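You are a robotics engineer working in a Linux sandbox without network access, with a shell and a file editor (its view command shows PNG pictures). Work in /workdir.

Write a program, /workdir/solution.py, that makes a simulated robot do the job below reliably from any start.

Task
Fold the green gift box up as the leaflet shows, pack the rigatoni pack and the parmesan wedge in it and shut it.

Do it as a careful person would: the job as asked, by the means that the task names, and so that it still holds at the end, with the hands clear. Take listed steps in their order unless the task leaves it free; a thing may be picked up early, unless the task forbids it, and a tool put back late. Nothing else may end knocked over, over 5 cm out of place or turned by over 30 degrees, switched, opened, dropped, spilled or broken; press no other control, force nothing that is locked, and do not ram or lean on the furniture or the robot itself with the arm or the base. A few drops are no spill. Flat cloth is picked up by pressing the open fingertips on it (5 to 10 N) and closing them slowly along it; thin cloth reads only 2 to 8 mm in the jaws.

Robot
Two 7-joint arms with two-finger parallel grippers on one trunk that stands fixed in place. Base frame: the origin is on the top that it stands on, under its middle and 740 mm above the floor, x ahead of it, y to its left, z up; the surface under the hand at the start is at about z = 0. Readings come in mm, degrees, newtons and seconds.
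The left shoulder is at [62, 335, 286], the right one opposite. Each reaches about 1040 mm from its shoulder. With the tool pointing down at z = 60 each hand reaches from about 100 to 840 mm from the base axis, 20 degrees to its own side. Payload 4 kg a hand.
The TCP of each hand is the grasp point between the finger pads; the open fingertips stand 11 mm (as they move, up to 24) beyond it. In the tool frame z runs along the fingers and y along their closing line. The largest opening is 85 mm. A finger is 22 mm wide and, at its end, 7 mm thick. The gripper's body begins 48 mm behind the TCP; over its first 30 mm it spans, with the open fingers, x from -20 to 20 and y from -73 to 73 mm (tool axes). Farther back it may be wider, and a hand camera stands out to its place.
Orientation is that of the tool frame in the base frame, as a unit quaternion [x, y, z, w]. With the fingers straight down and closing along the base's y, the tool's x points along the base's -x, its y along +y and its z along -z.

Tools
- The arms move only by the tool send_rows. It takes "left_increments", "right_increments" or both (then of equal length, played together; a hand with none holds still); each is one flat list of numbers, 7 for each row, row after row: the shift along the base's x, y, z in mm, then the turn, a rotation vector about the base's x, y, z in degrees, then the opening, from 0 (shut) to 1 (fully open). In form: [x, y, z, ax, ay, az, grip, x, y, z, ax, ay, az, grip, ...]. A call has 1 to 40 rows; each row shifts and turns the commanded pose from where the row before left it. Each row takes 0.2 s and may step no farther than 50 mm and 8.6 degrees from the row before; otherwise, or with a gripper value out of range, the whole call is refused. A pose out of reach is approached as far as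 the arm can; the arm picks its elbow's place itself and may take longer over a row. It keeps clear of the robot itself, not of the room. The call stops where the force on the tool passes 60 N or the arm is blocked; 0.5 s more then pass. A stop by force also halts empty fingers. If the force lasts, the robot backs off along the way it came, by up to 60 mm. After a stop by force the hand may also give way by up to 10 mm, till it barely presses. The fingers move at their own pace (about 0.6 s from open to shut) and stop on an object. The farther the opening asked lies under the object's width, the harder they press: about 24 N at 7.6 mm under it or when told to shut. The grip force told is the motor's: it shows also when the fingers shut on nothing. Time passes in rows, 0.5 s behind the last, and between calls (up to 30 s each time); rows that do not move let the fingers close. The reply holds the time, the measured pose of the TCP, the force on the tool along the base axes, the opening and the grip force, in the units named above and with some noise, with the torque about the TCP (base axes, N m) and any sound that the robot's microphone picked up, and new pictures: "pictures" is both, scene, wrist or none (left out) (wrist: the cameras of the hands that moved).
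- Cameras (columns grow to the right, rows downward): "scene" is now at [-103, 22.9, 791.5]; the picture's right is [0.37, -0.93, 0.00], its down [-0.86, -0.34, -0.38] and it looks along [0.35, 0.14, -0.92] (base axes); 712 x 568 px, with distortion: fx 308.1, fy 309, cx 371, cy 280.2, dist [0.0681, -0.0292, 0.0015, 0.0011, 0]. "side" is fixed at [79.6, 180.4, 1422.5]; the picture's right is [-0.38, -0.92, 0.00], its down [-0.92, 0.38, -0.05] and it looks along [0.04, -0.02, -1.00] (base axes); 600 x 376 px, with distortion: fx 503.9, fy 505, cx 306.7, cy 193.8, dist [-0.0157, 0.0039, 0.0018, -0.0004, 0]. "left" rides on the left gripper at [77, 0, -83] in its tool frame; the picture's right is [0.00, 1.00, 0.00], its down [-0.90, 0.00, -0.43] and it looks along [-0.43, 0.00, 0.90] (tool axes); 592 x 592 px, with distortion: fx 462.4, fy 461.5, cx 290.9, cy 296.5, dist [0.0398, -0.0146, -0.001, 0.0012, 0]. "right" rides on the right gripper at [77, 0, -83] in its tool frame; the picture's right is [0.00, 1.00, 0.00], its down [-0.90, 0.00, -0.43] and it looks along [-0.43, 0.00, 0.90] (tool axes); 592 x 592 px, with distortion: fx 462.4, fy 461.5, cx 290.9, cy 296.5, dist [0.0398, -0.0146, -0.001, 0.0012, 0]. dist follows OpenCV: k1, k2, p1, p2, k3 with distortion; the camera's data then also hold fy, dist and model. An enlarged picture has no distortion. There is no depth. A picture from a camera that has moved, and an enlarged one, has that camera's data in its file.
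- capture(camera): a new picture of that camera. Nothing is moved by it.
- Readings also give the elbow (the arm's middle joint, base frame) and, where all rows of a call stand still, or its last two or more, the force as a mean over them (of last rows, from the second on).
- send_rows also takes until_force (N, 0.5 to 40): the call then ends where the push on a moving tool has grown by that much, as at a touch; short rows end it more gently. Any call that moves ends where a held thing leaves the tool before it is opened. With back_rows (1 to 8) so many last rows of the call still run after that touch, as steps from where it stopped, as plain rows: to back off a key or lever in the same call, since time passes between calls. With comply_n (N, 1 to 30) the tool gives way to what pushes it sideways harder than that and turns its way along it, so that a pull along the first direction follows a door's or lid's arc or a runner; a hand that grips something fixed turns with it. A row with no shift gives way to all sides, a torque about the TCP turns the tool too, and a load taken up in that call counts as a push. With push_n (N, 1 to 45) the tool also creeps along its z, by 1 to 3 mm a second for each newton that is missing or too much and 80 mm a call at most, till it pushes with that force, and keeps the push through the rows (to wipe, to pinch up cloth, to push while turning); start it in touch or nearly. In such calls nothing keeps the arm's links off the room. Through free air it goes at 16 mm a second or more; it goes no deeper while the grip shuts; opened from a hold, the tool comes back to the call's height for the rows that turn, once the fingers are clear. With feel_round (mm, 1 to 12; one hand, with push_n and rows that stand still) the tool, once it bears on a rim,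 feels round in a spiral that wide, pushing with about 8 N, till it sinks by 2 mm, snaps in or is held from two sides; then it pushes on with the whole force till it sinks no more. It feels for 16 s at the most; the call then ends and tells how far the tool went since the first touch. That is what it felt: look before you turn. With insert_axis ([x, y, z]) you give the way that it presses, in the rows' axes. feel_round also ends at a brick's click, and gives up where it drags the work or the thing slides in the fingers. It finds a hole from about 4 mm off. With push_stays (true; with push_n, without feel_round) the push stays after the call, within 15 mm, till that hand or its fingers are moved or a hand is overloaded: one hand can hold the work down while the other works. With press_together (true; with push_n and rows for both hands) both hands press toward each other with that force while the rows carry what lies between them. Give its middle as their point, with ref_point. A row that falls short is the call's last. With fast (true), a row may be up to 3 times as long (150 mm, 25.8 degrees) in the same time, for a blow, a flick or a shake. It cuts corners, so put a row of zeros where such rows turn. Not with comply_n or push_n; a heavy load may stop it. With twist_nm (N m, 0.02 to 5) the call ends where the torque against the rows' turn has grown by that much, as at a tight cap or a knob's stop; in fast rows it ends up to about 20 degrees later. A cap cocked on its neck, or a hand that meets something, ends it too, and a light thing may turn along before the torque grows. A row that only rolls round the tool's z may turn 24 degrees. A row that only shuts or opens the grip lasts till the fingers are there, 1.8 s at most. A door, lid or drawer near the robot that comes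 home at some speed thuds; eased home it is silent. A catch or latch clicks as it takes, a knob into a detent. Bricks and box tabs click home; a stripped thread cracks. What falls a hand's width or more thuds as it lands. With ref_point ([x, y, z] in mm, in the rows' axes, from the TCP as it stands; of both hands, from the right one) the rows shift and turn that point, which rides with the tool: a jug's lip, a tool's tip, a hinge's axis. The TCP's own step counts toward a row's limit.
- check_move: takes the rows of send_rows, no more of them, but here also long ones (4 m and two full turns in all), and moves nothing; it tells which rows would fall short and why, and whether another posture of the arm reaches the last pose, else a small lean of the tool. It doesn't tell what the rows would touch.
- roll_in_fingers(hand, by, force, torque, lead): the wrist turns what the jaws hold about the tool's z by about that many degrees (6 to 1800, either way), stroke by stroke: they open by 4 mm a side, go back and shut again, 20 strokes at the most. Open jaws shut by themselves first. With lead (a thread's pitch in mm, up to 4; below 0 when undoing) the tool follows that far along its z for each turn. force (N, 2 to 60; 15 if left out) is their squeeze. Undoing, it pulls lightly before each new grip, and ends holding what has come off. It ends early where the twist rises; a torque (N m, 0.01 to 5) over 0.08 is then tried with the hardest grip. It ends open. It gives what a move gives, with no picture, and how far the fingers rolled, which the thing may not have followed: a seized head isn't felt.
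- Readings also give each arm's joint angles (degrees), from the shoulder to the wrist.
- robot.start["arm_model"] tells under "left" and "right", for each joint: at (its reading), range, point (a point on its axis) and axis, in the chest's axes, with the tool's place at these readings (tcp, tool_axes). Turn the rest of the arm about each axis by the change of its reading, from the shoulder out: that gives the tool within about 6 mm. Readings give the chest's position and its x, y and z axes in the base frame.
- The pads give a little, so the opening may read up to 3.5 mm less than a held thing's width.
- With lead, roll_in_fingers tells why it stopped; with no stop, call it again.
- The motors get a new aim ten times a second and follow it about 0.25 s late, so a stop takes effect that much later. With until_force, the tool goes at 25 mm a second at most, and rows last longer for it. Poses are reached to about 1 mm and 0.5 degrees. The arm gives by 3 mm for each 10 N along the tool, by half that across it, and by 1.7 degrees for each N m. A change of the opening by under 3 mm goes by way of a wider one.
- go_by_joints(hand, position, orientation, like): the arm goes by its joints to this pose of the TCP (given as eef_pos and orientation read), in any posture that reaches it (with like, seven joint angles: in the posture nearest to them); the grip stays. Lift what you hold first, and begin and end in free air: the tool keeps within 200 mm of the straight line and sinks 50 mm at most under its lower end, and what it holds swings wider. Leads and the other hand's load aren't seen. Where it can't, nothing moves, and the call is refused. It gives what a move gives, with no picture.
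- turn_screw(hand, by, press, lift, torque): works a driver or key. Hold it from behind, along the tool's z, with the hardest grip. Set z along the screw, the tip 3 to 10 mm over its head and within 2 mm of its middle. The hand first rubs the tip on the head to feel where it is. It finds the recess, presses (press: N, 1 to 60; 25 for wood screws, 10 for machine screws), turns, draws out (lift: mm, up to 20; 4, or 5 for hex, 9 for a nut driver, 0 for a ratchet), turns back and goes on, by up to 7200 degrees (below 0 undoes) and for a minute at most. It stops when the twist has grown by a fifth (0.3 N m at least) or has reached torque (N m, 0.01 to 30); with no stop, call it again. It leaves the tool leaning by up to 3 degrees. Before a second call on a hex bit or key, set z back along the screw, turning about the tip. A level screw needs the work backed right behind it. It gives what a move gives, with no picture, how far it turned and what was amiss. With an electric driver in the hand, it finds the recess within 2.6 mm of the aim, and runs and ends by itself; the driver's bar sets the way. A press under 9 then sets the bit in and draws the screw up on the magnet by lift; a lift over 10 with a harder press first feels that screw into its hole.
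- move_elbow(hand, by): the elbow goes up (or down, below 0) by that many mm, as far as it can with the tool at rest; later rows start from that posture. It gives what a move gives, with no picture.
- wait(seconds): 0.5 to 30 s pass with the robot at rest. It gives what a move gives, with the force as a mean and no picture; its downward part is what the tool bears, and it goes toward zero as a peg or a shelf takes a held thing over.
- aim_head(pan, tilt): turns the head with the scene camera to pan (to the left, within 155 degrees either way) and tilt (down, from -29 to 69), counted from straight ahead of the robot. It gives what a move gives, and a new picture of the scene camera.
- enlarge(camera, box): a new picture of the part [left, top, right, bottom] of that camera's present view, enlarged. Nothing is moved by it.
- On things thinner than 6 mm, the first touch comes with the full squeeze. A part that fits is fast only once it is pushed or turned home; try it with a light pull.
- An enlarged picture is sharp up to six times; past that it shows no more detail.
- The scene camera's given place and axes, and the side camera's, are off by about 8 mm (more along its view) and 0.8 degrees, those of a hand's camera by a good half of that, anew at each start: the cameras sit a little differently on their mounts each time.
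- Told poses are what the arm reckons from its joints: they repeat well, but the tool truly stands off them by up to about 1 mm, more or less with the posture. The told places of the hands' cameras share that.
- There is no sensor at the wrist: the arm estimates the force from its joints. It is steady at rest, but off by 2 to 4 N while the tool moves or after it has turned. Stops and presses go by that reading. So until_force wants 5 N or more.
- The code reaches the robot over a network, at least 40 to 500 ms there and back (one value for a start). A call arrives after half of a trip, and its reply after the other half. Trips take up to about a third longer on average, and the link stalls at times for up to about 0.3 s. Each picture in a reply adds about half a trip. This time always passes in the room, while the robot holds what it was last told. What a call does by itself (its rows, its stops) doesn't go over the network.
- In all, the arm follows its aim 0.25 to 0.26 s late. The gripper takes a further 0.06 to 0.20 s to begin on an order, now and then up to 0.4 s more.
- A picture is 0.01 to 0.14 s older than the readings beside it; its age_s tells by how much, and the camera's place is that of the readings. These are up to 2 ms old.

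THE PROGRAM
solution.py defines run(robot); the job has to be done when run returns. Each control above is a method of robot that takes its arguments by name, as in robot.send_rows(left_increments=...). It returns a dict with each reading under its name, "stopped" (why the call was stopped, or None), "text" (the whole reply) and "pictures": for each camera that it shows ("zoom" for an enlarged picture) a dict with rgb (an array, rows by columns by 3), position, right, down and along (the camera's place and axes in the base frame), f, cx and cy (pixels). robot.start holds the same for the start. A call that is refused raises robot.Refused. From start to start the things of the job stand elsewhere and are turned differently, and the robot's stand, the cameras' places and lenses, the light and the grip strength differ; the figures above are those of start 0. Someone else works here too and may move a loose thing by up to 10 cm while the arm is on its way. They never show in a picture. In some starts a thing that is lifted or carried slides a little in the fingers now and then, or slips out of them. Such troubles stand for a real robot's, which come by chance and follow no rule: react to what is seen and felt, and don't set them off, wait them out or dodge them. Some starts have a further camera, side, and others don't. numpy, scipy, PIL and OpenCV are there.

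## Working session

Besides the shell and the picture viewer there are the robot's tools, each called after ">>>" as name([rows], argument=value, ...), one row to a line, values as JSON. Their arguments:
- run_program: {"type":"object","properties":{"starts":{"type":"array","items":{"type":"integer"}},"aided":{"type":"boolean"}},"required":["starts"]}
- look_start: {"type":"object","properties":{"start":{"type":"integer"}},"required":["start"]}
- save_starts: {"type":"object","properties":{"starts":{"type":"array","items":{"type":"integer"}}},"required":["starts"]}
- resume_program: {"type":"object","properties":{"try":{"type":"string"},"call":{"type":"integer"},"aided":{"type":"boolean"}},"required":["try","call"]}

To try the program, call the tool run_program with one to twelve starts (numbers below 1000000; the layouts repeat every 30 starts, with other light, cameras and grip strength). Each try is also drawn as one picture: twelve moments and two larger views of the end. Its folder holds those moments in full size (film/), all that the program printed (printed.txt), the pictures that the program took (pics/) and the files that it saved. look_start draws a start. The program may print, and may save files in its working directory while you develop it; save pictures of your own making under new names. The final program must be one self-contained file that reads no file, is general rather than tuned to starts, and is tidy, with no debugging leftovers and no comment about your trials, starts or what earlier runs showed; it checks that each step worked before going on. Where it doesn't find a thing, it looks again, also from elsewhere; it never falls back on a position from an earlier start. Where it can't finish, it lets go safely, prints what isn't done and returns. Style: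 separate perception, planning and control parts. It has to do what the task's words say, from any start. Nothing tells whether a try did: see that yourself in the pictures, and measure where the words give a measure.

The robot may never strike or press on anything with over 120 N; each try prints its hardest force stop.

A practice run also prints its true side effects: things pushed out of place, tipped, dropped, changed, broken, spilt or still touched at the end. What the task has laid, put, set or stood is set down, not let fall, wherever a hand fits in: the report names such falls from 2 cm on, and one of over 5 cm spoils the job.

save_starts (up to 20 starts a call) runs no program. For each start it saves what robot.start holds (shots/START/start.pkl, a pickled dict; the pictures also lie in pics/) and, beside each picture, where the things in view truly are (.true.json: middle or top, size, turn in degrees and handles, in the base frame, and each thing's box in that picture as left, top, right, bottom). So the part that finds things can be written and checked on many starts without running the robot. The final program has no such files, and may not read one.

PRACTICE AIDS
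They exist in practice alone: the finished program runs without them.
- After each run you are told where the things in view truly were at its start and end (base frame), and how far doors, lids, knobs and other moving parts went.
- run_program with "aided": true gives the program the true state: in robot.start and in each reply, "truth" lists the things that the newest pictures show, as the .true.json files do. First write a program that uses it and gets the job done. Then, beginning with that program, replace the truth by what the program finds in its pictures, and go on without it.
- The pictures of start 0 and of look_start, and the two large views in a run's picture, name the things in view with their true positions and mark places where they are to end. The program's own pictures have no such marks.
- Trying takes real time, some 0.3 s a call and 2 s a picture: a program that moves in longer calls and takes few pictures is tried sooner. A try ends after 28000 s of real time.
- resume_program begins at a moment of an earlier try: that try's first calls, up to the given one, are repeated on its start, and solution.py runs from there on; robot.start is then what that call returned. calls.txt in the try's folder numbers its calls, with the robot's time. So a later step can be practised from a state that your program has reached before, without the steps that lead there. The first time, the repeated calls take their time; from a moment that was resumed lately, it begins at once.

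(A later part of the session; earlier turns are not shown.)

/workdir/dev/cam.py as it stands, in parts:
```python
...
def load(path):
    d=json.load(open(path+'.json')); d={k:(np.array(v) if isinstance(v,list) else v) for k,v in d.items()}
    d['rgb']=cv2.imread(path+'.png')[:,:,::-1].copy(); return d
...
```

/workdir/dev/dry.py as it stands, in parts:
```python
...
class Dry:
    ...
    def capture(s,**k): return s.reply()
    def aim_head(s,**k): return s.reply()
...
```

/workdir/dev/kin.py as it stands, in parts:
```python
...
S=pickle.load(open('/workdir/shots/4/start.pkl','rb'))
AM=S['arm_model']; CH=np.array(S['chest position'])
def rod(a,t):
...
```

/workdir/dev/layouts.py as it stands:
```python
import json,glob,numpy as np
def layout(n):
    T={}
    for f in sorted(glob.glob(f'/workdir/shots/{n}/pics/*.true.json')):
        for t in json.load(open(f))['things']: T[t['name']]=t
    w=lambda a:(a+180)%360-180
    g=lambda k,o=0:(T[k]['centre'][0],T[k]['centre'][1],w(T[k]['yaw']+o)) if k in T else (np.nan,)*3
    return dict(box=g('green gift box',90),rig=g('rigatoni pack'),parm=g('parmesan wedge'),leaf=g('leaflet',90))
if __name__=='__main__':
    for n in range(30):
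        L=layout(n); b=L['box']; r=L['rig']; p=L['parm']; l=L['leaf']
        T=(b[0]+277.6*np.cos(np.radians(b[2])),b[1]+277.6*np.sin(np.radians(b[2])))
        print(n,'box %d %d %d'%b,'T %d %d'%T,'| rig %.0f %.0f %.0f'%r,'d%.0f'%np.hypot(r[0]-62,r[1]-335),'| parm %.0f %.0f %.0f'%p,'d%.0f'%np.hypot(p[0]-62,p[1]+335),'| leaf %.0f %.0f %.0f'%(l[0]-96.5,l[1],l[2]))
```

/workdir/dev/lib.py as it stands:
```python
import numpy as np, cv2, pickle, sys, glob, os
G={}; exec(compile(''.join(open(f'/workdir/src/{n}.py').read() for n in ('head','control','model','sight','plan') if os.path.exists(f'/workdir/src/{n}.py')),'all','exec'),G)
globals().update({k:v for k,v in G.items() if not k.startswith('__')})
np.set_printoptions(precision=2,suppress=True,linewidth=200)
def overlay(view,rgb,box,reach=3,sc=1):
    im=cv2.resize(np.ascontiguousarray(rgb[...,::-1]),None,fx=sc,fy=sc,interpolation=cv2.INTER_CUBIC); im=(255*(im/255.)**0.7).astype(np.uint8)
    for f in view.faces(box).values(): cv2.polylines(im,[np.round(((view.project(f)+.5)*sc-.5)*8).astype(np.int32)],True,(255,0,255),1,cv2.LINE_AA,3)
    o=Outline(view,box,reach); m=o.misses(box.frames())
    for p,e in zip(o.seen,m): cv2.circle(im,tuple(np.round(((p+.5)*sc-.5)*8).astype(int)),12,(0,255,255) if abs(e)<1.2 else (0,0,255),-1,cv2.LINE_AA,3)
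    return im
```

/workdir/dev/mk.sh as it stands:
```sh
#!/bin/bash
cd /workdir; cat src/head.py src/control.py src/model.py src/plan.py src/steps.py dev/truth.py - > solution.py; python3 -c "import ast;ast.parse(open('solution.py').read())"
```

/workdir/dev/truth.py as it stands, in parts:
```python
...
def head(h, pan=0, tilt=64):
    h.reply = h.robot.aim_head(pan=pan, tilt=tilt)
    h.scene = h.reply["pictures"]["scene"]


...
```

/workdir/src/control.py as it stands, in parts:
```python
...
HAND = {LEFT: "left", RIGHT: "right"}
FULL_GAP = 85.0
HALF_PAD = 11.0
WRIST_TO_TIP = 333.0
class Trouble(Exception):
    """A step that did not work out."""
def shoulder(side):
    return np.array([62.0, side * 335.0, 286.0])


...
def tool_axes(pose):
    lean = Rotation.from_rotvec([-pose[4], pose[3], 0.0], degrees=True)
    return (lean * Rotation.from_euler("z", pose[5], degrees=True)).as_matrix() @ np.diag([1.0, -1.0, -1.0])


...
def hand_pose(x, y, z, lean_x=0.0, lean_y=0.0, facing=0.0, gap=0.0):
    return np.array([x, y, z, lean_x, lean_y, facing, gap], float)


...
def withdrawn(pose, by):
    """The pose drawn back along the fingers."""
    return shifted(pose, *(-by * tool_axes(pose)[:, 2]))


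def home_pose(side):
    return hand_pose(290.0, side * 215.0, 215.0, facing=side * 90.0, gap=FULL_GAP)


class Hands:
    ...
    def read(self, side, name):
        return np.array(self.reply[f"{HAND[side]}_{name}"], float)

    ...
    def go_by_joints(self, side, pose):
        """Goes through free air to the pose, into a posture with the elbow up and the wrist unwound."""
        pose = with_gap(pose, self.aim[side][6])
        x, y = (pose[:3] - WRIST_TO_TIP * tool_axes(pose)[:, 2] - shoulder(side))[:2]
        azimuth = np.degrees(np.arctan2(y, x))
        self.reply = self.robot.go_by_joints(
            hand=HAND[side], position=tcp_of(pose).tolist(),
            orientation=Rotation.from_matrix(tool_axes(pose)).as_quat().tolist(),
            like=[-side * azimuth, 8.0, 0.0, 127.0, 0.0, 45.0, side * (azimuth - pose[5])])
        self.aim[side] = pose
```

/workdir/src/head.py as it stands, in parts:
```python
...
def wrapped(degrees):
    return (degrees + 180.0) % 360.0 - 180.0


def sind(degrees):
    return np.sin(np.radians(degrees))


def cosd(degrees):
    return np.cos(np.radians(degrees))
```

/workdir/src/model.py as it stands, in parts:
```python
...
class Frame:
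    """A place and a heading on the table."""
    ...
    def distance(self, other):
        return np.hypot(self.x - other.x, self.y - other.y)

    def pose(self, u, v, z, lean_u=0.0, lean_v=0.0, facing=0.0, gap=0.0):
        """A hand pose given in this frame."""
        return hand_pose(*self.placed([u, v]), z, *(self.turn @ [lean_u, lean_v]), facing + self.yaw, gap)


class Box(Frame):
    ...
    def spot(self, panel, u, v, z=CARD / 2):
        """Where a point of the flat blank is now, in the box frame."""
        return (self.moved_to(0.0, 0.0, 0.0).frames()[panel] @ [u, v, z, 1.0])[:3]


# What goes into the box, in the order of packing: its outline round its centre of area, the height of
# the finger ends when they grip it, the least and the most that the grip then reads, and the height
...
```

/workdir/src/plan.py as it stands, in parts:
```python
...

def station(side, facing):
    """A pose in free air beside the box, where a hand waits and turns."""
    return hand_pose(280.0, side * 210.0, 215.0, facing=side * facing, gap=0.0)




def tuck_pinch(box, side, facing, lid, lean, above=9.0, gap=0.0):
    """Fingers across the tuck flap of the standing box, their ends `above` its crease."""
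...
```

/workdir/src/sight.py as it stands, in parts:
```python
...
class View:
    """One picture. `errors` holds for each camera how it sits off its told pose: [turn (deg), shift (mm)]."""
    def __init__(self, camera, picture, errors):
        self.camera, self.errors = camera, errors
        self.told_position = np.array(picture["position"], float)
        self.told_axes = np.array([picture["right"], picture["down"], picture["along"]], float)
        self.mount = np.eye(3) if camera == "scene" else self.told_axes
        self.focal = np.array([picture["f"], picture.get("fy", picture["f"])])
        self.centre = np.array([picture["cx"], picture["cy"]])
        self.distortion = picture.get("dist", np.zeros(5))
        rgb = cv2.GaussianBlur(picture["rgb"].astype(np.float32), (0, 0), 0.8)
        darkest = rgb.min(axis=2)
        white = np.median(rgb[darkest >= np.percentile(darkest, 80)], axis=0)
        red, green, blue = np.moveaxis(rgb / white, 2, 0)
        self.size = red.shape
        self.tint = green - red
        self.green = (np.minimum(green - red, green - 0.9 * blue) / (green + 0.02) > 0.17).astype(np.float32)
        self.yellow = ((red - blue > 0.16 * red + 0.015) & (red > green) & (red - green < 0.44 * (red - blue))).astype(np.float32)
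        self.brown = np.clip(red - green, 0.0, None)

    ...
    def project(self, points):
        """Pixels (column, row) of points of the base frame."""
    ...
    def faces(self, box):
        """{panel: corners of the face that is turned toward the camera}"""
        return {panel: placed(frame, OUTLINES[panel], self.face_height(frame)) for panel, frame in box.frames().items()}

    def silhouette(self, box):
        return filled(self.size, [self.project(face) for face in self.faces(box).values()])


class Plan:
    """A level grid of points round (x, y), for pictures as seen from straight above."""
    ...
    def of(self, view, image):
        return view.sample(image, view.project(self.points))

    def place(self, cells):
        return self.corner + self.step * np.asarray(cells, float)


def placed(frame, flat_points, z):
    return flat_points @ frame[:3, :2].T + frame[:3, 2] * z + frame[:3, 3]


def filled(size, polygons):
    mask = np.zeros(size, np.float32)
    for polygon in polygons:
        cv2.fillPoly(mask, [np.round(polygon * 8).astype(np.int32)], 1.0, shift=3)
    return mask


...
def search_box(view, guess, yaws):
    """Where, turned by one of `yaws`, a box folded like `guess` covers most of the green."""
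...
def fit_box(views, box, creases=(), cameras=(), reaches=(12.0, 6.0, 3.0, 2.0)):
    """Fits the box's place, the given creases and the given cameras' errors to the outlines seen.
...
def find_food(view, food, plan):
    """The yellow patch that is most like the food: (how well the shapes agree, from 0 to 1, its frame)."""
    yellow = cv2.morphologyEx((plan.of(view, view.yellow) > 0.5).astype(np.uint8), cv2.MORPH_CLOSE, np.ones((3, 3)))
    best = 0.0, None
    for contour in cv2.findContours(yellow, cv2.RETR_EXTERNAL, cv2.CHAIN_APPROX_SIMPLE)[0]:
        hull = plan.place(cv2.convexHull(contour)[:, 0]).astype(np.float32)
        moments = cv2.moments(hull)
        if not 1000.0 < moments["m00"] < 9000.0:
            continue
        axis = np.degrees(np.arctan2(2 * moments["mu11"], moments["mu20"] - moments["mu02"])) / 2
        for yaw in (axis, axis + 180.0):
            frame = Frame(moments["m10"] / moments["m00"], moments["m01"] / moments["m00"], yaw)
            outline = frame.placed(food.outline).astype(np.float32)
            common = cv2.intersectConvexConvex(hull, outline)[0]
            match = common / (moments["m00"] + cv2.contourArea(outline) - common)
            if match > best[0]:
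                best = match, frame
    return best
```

```bash
cd /workdir; python - <<'E'
s=open('src/model.py').read()
s=s[:s.index("# What goes into the box")]+'''# What goes into the box, in the order of packing: its outline round its centre of area, whether it is
# pale, the height of the finger ends when they grip it, the least and the most that the grip then
# reads, and the height and opening at which the fingers let go of it between the walls.
Food = namedtuple("Food", "name outline pale grip_height widths packed_height packed_gap")
FOODS = (Food("rigatoni pack", ((-54, -26), (54, -26), (54, 26), (-54, 26)), False, 9.0, (44.0, 58.0), 24.0, 61.0),
         Food("parmesan wedge", ((-39, -24), (59, -5), (59, 5), (-39, 24)), True, 4.0, (22.0, 46.0), 27.0, 52.0))
FOOD_MIDDLE = 10.0
LEAFLET_LEAN = 27.0


'''
open('src/model.py','w').write(s)

s=open('src/sight.py').read()
s=s.replace("        self.brown = np.clip","        self.pale = self.yellow * (red - blue < 0.325 * red)\n        self.brown = np.clip")
s=s.replace('''    best = 0.0, None
    for contour in cv2.findContours(yellow, cv2.RETR_EXTERNAL, cv2.CHAIN_APPROX_SIMPLE)[0]:
        hull = plan.place(cv2.convexHull(contour)[:, 0]).astype(np.float32)
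        moments = cv2.moments(hull)
        if not 1000.0 < moments["m00"] < 9000.0:
            continue
''','''    pale = plan.of(view, view.pale)
    best = 0.0, None
    for contour in cv2.findContours(yellow, cv2.RETR_EXTERNAL, cv2.CHAIN_APPROX_SIMPLE)[0]:
        hull = plan.place(cv2.convexHull(contour)[:, 0]).astype(np.float32)
        moments = cv2.moments(hull)
        if not 1000.0 < moments["m00"] < 9000.0:
            continue
        patch = filled(yellow.shape, [contour[:, 0]]) * yellow > 0
        if (pale[patch].mean() > 0.5) != food.pale:
            continue
''')
s+='''

def leaflet_foot(view, box):
    """The least x of the leaflet's foot, told from the green of its lowest pictures."""
    plan = Plan(450.0, 0.0, 150.0, 450.0, 2.0)
    prints = view.green * (cv2.dilate(view.silhouette(box), np.ones((11, 11))) == 0)
    cells = cv2.morphologyEx((plan.of(view, prints) > 0.5).astype(np.uint8), cv2.MORPH_OPEN, np.ones((5, 5))) > 0
    return plan.points[cells][:, 0].min() - PRINT_MARGIN if cells.any() else None


PRINT_MARGIN = 22.0


class Eyes:
    """Takes pictures and tells from them where the things are."""

    def __init__(self, robot):
        self.robot = robot
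        self.errors = {camera: np.zeros(6) for camera in ("scene", *HAND.values())}
        self.head = View("scene", robot.aim_head(pan=0.0, tilt=66.0)["pictures"]["scene"], self.errors)

    def view(self, camera):
        return View(camera, self.robot.capture(camera=camera)["pictures"][camera], self.errors)

    def close_up(self, box):
        pixels = self.head.project(np.vstack(list(self.head.faces(box).values())))
        corners = np.clip([pixels.min(axis=0) - 14.0, pixels.max(axis=0) + 14.0], 0.0, self.head.size[::-1])
        return View("scene", self.robot.enlarge(camera="scene", box=corners.ravel().tolist())["pictures"]["zoom"], self.errors)

    def box(self, guess, creases=(), turns=40.0):
        """The box and its close-up: near where it is expected, or else wherever it is now."""
        for search in (False, True):
            if search:
                guess = search_box(self.view("scene"), guess, guess.yaw + np.arange(-turns, turns + 1, 4.0))
            view = self.close_up(guess)
            box, share = fit_box([view], guess, creases)
            if share > 0.45:
                return box, view
        raise Trouble("the box is not to be seen")

    def calibrate(self, box, views):
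        """Finds how the cameras sit on their mounts from their views of the flat blank."""
        before = dict(self.errors)
        box, share = fit_box([self.close_up(box), *views], box, cameras=list(self.errors), reaches=(20.0, 12.0, 6.0, 3.0, 2.0))
        if share < 0.5:
            self.errors.update(before)
            raise Trouble("the cameras do not agree on the blank")
        return box

    def food(self, food, cameras, near=None):
        """Where the food lies on the table, by the first of the cameras that shows it well; None if none shows it."""
        plan = Plan(near.x, near.y, 200.0, 200.0, 1.0, FOOD_MIDDLE) if near else Plan(280.0, 0.0, 350.0, 650.0, 2.0, FOOD_MIDDLE)
        best = 0.4, None
        for camera in cameras:
            best = max(best, find_food(self.view(camera), food, plan), key=lambda found: found[0])
            if best[0] > 0.72:
                break
        return best[1]


'''
open('src/sight.py','w').write(s)

s=open('src/control.py').read()
s=s.replace('''def home_pose(side):
    return hand_pose(290.0, side * 215.0, 215.0, facing=side * 90.0, gap=FULL_GAP)
''','''def wrist_of(pose):
    return withdrawn(pose, WRIST_TO_TIP)[:3]


def azimuth(side, pose):
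    """The heading from the shoulder to the wrist. The last joint stands at its difference to the facing."""
    x, y = (wrist_of(pose) - shoulder(side))[:2]
    return np.degrees(np.arctan2(y, x))
''')
s=s.replace('''        x, y = (pose[:3] - WRIST_TO_TIP * tool_axes(pose)[:, 2] - shoulder(side))[:2]
        azimuth = np.degrees(np.arctan2(y, x))
''','''        heading = azimuth(side, pose)
''')
s=s.replace("like=[-side * azimuth, 8.0, 0.0, 127.0, 0.0, 45.0, side * (azimuth - pose[5])])","like=[-side * heading, 8.0, 0.0, 127.0, 0.0, 45.0, side * (heading - pose[5])])")
open('src/control.py','w').write(s)

s=open('src/plan.py').read()
s=s.replace('''def station(side, facing):
    """A pose in free air beside the box, where a hand waits and turns."""
    return hand_pose(280.0, side * 210.0, 215.0, facing=side * facing, gap=0.0)




''','''def station(side, facing, aside=False):
    """A pose in free air beside the box, or far aside of it, where a hand waits and turns."""
    x, y, z = (310.0, 335.0, 240.0) if aside else (280.0, 210.0, 215.0)
    return hand_pose(x, side * y, z, facing=side * facing, gap=FULL_GAP * aside)


''')
s+='''

def calibration_poses(box):
    """Pairs of poses from which the hands' cameras see the flat blank from several sides."""
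    x, y = box.placed([80.0, 0.0])
    return [{side: hand_pose(max(x + ahead, 200.0), y + side * out, 215.0, facing=side * facing, gap=FULL_GAP) for side in HAND}
            for ahead, out, facing in ((110.0, 130.0, 0.0), (20.0, 130.0, 80.0), (90.0, 190.0, -70.0))]


def awkwardness(side, pose, foot):
    """What speaks against a low hand pose; infinite where the arm cannot take it or would meet something."""
    def room_to_leaflet(point):
        return (foot - point[0]) * cosd(LEAFLET_LEAN) + point[2] * sind(LEAFLET_LEAN)

    wrist, camera = wrist_of(pose), pose[:3] + tool_axes(pose) @ [92.0, 0.0, -107.0]
    twist = abs(azimuth(side, pose) - pose[5])
    if (np.linalg.norm(wrist - shoulder(side)) < 260.0 or twist > 160.0 or room_to_leaflet(wrist) < 70.0
            or camera[2] < 55.0 or np.hypot(*(camera - shoulder(side))[:2]) < 115.0 or np.hypot(*camera[:2]) < 100.0):
        return np.inf
    return 0.3 * max(0.0, 35.0 - room_to_leaflet(camera)) + 0.1 * max(0.0, abs(wrist[1]) - 380.0) + 0.1 * max(0.0, twist - 130.0)


def plan_carry(side, food, spot, goals, most_lean, foot, facing_now=None):
    """The easiest way to carry food level from `spot` to one of the `goals`, as poses at the height of the grip.
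    Near its own shoulder the arm only reaches the table if the hand leans, which it can along the food's length."""
    best = np.inf, None
    for turn, lean in product((0.0, 180.0), np.arange(-most_lean, most_lean + 1, 5.0)):
        def pose_at(x, y, yaw):
            return Frame(x, y, yaw).pose(0.0, 0.0, max(food.grip_height, 3.0 + HALF_PAD * sind(abs(lean))), lean, 0.0, turn)

        first = pose_at(spot.x, spot.y, spot.yaw)
        heading = azimuth(side, first)
        start = np.array([spot.x, spot.y, heading + wrapped(first[5] - heading) - turn])
        base = abs(lean) + awkwardness(side, pose_at(*start), foot)
        if facing_now is not None:
            base += 0.2 * abs(start[2] + turn - facing_now)
        for goal, half_turns in product(goals, (-1, 0, 1)):
            spin = wrapped(2 * (goal.yaw - start[2])) / 2 + 180.0 * half_turns
            cost = base + 0.05 * abs(spin) + 0.03 * goal.distance(goals[0])
            if cost < best[0]:
                path = [pose_at(*place) for place in np.linspace(start, [goal.x, goal.y, start[2] + spin], 7)]
                cost += max(awkwardness(side, pose, foot) for pose in path[1:])
                best = min(best, (cost, path), key=lambda plan: plan[0])
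    return best[1]


def parking_spots(side, foot):
    """Places beside the room that the folding takes up, the best first."""
    return [Frame(x, side * 350.0, yaw) for x in np.arange(min(330.0, foot - 75.0), 225.0, -25.0) for yaw in (0.0, 20.0, -20.0)]


def in_the_way(food, spot):
    return np.abs(spot.placed(food.outline)[:, 1]).min() < 300.0 or abs(spot.y) < 330.0


'''
open('src/plan.py','w').write(s)
E
cat > /tmp/p.py <<'E'
import sys,time; sys.path.insert(0,'/workdir/dev')
from lib import *
from layouts import layout
for n in range(30):
    L=layout(n); foot=L['leaf'][0]-8; o=f'{n} foot {foot:.0f}'
    for side,k,f in zip((1,-1),('rig','parm'),FOODS):
        if np.isnan(L[k][0]): continue
        sp=Frame(*L[k]); t=time.time()
        if k=='parm': sp=Frame(*sp.placed([-10,0]),sp.yaw)
        box=[Frame(min(300,foot-85),0,90)]
        d=plan_carry(side,f,sp,box,20,foot)
        ln=lambda p:np.hypot(*p[3:5])
        o+=f' | {k}'
        if in_the_way(f,sp) or d is None:
            p=plan_carry(side,f,sp,parking_spots(side,foot),40,foot)
            if p is None: o+=' NONE'; continue
            o+=' park L%.0f f%.0f w(%.0f,%.0f) -> %.0f f%.0f'%(ln(p[0]),p[0][5],*wrist_of(p[0])[:2],p[-1][0],p[-1][5])
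            d=plan_carry(side,f,Frame(*p[-1][:2],p[-1][5]),box,20,foot)
        o+=' NOPACK' if d is None else ' pack L%.0f f%.0f->%.0f'%(ln(d[0]),d[0][5],d[-1][5])
        o+=' %.1fs'%(time.time()-t)
    print(o)
E
python /tmp/p.py
```

```text
0 foot 493 | rig pack L10 f2->-90 0.0s | parm park L15 f35 w(238,-133) -> 330 f20 pack L0 f20->90 0.0s
1 foot 498 | rig park L5 f-30 w(330,290) -> 330 f-20 pack L0 f-20->-90 0.0s | parm park L0 f-43 w(339,-124) -> 330 f-20 pack L0 f-20->-90 0.4s
2 foot 493 | rig pack L5 f54->-90 0.0s | parm park L0 f33 w(272,-75) -> 330 f20 pack L0 f20->90 0.1s
3 foot 494 | rig pack L5 f57->-90 0.0s | parm park L0 f-63 w(384,-250) -> 330 f-20 pack L0 f-20->-90 0.5s
4 foot 513 | rig park L0 f16 w(317,268) -> 330 f20 pack L0 f20->90 0.4s | parm park L0 f-80 w(372,-228) -> 330 f-20 pack L0 f-20->-90 0.4s
5 foot 495 | rig park L10 f-86 w(202,68) -> 330 f-20 pack L0 f-20->-90 0.3s | parm pack L10 f-40->90 0.0s
6 foot 504 | rig park L0 f-14 w(323,267) -> 330 f-20 pack L0 f-20->-90 0.0s | parm park L0 f79 w(301,-143) -> 330 f20 pack L0 f20->90 0.4s
7 foot 511 | rig park L25 f73 w(221,564) -> 330 f20 pack L0 f20->90 0.1s | parm park L0 f73 w(365,-152) -> 330 f20 pack L0 f20->90 0.4s
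8 foot 458 | rig NONE | parm park L10 f23 w(205,-86) -> 330 f20 pack L0 f20->90 0.4s
9 foot 500 | rig park L15 f-40 w(220,120) -> 330 f-20 pack L0 f-20->-90 0.0s | parm park L0 f-8 w(392,-308) -> 330 f0 pack L0 f0->90 0.1s
10 foot 465 | rig pack L20 f18->-90 0.0s | parm park L0 f-31 w(272,-75) -> 330 f-20 pack L0 f-20->-90 0.4s
11 foot 496 | rig pack L0 f138->90 0.0s | parm park L10 f35 w(216,-100) -> 330 f20 pack L0 f20->90 0.0s
12 foot 497 | rig pack L10 f80->-90 0.0s | parm park L0 f-82 w(368,-140) -> 330 f-20 pack L0 f-20->-90 0.4s
13 foot 496 | rig park L10 f87 w(315,376) -> 330 f20 pack L0 f20->90 0.4s | parm pack L20 f49->90 0.0s
14 foot 498 | rig park L0 f-68 w(324,333) -> 330 f-20 pack L0 f-20->-90 0.1s | parm park L5 f-3 w(260,-124) -> 330 f0 pack L0 f0->90 0.5s
15 foot 503 | rig park L0 f-79 w(391,250) -> 330 f-20 pack L0 f-20->-90 0.4s | parm park L10 f110 w(143,-50) -> 330 f20 pack L0 f20->90 0.1s
16 foot 523 | rig park L5 f-13 w(311,255) -> 330 f-20 pack L0 f-20->-90 0.0s | parm park L0 f82 w(339,-257) -> 330 f20 pack L0 f20->90 0.4s
17 foot 499 | rig park L20 f7 w(297,224) -> 330 f0 pack L0 f-0->-90 0.3s | parm park L10 f-35 w(325,-369) -> 330 f-20 pack L0 f-20->-90 0.0s
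18 foot 511 | rig NONE | parm pack L5 f11->90 0.0s
19 foot 522 | rig pack L20 f98->-90 0.0s | parm park L10 f8 w(215,-94) -> 330 f0 pack L0 f0->90 0.4s
20 foot 464 | rig park L25 f115 w(147,584) -> 330 f20 pack L0 f20->90 0.2s | parm park L0 f-62 w(299,-43) -> 330 f-20 pack L0 f-20->-90 0.4s
21 foot 519 | rig pack L0 f40->90 0.0s | parm park L0 f-83 w(382,-98) -> 330 f-20 pack L0 f-20->-90 0.4s
22 foot 525 | rig pack L20 f33->-90 0.0s | parm NONE
23 foot 512 | rig pack L0 f5->-90 0.0s | parm park L0 f80 w(314,-135) -> 330 f20 pack L0 f20->90 0.4s
24 foot 460 | rig pack L5 f-103->90 0.0s | parm park L0 f88 w(306,-14) -> 330 f20 pack L0 f20->90 0.4s
25 foot 507 | rig park L5 f-76 w(272,120) -> 330 f-20 pack L0 f-20->-90 0.3s | parm park L0 f74 w(319,-333) -> 330 f20 pack L0 f20->90 0.2s
26 foot 497 | rig park L0 f17 w(395,155) -> 330 f20 pack L0 f20->90 0.4s | parm pack L15 f26->90 0.0s
27 foot 508 | rig park L5 f-59 w(271,177) -> 330 f-20 pack L0 f-20->-90 0.0s | parm pack L0 f82->90 0.0s
28 foot 523 | rig park L0 f-6 w(400,57) -> 330 f0 pack L0 f-0->-90 0.4s | parm pack L15 f-39->90 0.0s
29 foot 508 | rig pack L0 f12->-90 0.0s | parm park L0 f1 w(265,-83) -> 330 f0 pack L0 f0->90 0.2s
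```

```bash
cd /workdir; python - <<'E'
import pickle
st=pickle.load(open('shots/0/start.pkl','rb')); print([j['range'] for j in st['arm_model']['left']['joints']] if 'joints' in st['arm_model']['left'] else st['arm_model']['left'])
s=open('src/plan.py').read()
s=s.replace("""    if (np.linalg.norm(wrist - shoulder(side)) < 260.0 or twist > 160.0 or room_to_leaflet(wrist) < 70.0
            or camera[2] < 55.0 or np.hypot(*(camera - shoulder(side))[:2]) < 115.0 or np.hypot(*camera[:2]) < 100.0):
        return np.inf
    return 0.3 * max(0.0, 35.0 - room_to_leaflet(camera)) + 0.1 * max(0.0, abs(wrist[1]) - 380.0) + 0.1 * max(0.0, twist - 130.0)
""","""    if (np.linalg.norm(wrist - shoulder(side)) < 258.0 or twist > 163.0 or room_to_leaflet(wrist) < 70.0 or camera[2] < 42.0
            or min(np.hypot(*point[:2]) for point in (wrist, camera, camera - shoulder(side))) < 110.0):
        return np.inf
    return max(0.0, 35.0 - room_to_leaflet(camera)) + 0.1 * max(0.0, abs(wrist[1]) - 380.0) + 0.1 * max(0.0, twist - 130.0)
""")
s=s.replace("""[Frame(x, side * 350.0, yaw) for x in np.arange(min(330.0, foot - 75.0), 225.0, -25.0) for yaw in (0.0, 20.0, -20.0)]""",
"""[Frame(x, side * (348.0 + 0.3 * abs(yaw)), yaw)
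            for x in np.linspace(min(330.0, foot - 80.0), 230.0, 4) for yaw in (0.0, 20.0, -20.0, 35.0, -35.0)]""")
s=s.replace("0.03 * goal.distance(goals[0])","0.05 * goal.distance(goals[0]) + 0.1 * abs(goal.yaw - goals[0].yaw)")
open('src/plan.py','w').write(s)
E
sed -i "s/L\['leaf'\]\[0\]-8/L['leaf'][0]-104/; s/o+=' %.1fs'%(time.time()-t)/pass/" /tmp/p.py; python /tmp/p.py
```

```text
{'at': [17.39, 21.53, 57.85, 91.41, -18.65, 77.54, -137.21], 'range': [[-175.0, 175.0], [-126.0, 126.0], [-175.0, 175.0], [2.0, 145.0], [-175.0, 175.0], [-117.0, 117.0], [-175.0, 175.0]], 'point': [[60.0, 330.0, -128.3], [61.6, 335.1, 0.0], [137.2, 318.1, 195.7], [214.6, 290.3, 389.5], [367.8, 423.7, 342.0], [443.8, 493.7, 318.9], [443.8, 493.2, 151.5]], 'axis': [[0.0, 0.0, -1.0], [0.2989, 0.9543, 0.0], [0.3502, -0.1097, 0.9302], [-0.5926, 0.7432, 0.3107], [0.7165, 0.6626, -0.2181], [-0.6792, 0.734, -0.0015], [-0.0008, -0.0027, -1.0]], 'slides': [False, False, False, False, False, False, False], 'tcp': [443.7, 492.8, 9.4], 'tool_axes': [[-1.0, 0.0001, 0.0008], [0.0001, 1.0, -0.0027], [-0.0008, -0.0027, -1.0]]}
0 foot 397 | rig pack L10 f2->-90 | parm park L15 f35 w(238,-133) -> 288 f20 pack L5 f20->90
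1 foot 402 | rig park L5 f-30 w(330,290) -> 322 f-20 pack L0 f-20->-90 | parm park L0 f-43 w(339,-124) -> 322 f0 pack L0 f-0->90
2 foot 397 | rig pack L5 f54->-90 | parm park L5 f33 w(297,-59) -> 288 f0 pack L5 f-0->90
3 foot 398 | rig pack L5 f57->-90 | parm park L0 f117 w(384,-250) -> 318 f0 pack L0 f-0->90
4 foot 417 | rig park L0 f16 w(317,268) -> 330 f0 pack L0 f0->-90 | parm park L0 f-80 w(372,-228) -> 330 f0 pack L0 f-0->90
5 foot 399 | rig park L10 f-86 w(202,68) -> 289 f0 pack L5 f-0->-90 | parm pack L10 f-40->-90
6 foot 408 | rig park L0 f-14 w(323,267) -> 328 f0 pack L0 f0->-90 | parm park L0 f79 w(301,-143) -> 328 f0 pack L0 f0->90
7 foot 415 | rig park L25 f73 w(221,564) -> 297 f0 pack L5 f0->-90 | parm park L0 f73 w(365,-152) -> 330 f0 pack L0 f-0->90
8 foot 362 | rig park L40 f119 w(297,229) -> 230 f145 pack L20 f-35->-90 | parm park L15 f23 w(232,-75) -> 265 f35 pack L15 f35->90
9 foot 404 | rig park L15 f-40 w(220,120) -> 293 f-0 pack L5 f-0->-90 | parm park L10 f-8 w(335,-300) -> 293 f-160 pack L5 f20->90
10 foot 369 | rig pack L20 f18->-90 | parm park L5 f-31 w(297,-90) -> 289 f20 pack L5 f20->90
11 foot 400 | rig pack L0 f138->90 | parm park L10 f35 w(216,-100) -> 320 f35 pack L0 f35->90
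12 foot 401 | rig pack L10 f80->-90 | parm park L0 f-82 w(368,-140) -> 321 f0 pack L0 f0->90
13 foot 400 | rig park L5 f-93 w(310,289) -> 320 f-20 pack L0 f-20->-90 | parm pack L20 f49->90
14 foot 402 | rig park L0 f-68 w(324,333) -> 322 f0 pack L0 f0->-90 | parm park L5 f-3 w(260,-124) -> 322 f-20 pack L0 f-20->-90
15 foot 407 | rig park L0 f101 w(391,250) -> 327 f0 pack L0 f0->-90 | parm park L10 f110 w(143,-50) -> 327 f35 pack L0 f35->90
16 foot 427 | rig park L5 f-13 w(311,255) -> 330 f-0 pack L0 f-0->-90 | parm park L0 f82 w(339,-257) -> 330 f0 pack L0 f-0->90
17 foot 403 | rig park L20 f7 w(297,224) -> 261 f0 pack L10 f0->-90 | parm park L10 f-35 w(325,-369) -> 292 f0 pack L5 f-0->90
18 foot 415 | rig park L35 f38 w(328,344) -> 263 f0 pack L10 f-0->-90 | parm pack L5 f11->90
19 foot 426 | rig pack L20 f98->-90 | parm park L10 f8 w(215,-94) -> 330 f20 pack L0 f20->90
20 foot 368 | rig park L25 f115 w(147,584) -> 249 f-0 pack L15 f-0->-90 | parm park L5 f-62 w(313,-69) -> 288 f-20 pack L5 f-20->90
21 foot 423 | rig pack L10 f-140->-90 | parm park L0 f-83 w(382,-98) -> 330 f0 pack L0 f-0->90
22 foot 429 | rig pack L20 f33->-90 | parm park L35 f-33 w(313,-252) -> 263 f0 pack L10 f0->90
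23 foot 416 | rig pack L5 f5->90 | parm park L0 f80 w(314,-135) -> 330 f0 pack L0 f-0->90
24 foot 364 | rig pack L5 f-103->90 | parm park L10 f88 w(308,44) -> 266 f20 pack L10 f20->90
25 foot 411 | rig park L5 f-76 w(272,120) -> 330 f-20 pack L0 f-20->-90 | parm park L0 f74 w(319,-333) -> 330 f0 pack L0 f-0->90
26 foot 401 | rig park L0 f-163 w(395,155) -> 321 f-145 pack L0 f35->90 | parm pack L15 f26->90
27 foot 412 | rig park L5 f-59 w(271,177) -> 330 f-20 pack L0 f-20->-90 | parm pack L0 f82->90
28 foot 427 | rig park L0 f-186 w(400,57) -> 330 f-145 pack L0 f35->90 | parm pack L15 f-39->90
29 foot 412 | rig pack L5 f12->90 | parm park L0 f1 w(265,-83) -> 330 f0 pack L0 f-0->90
```

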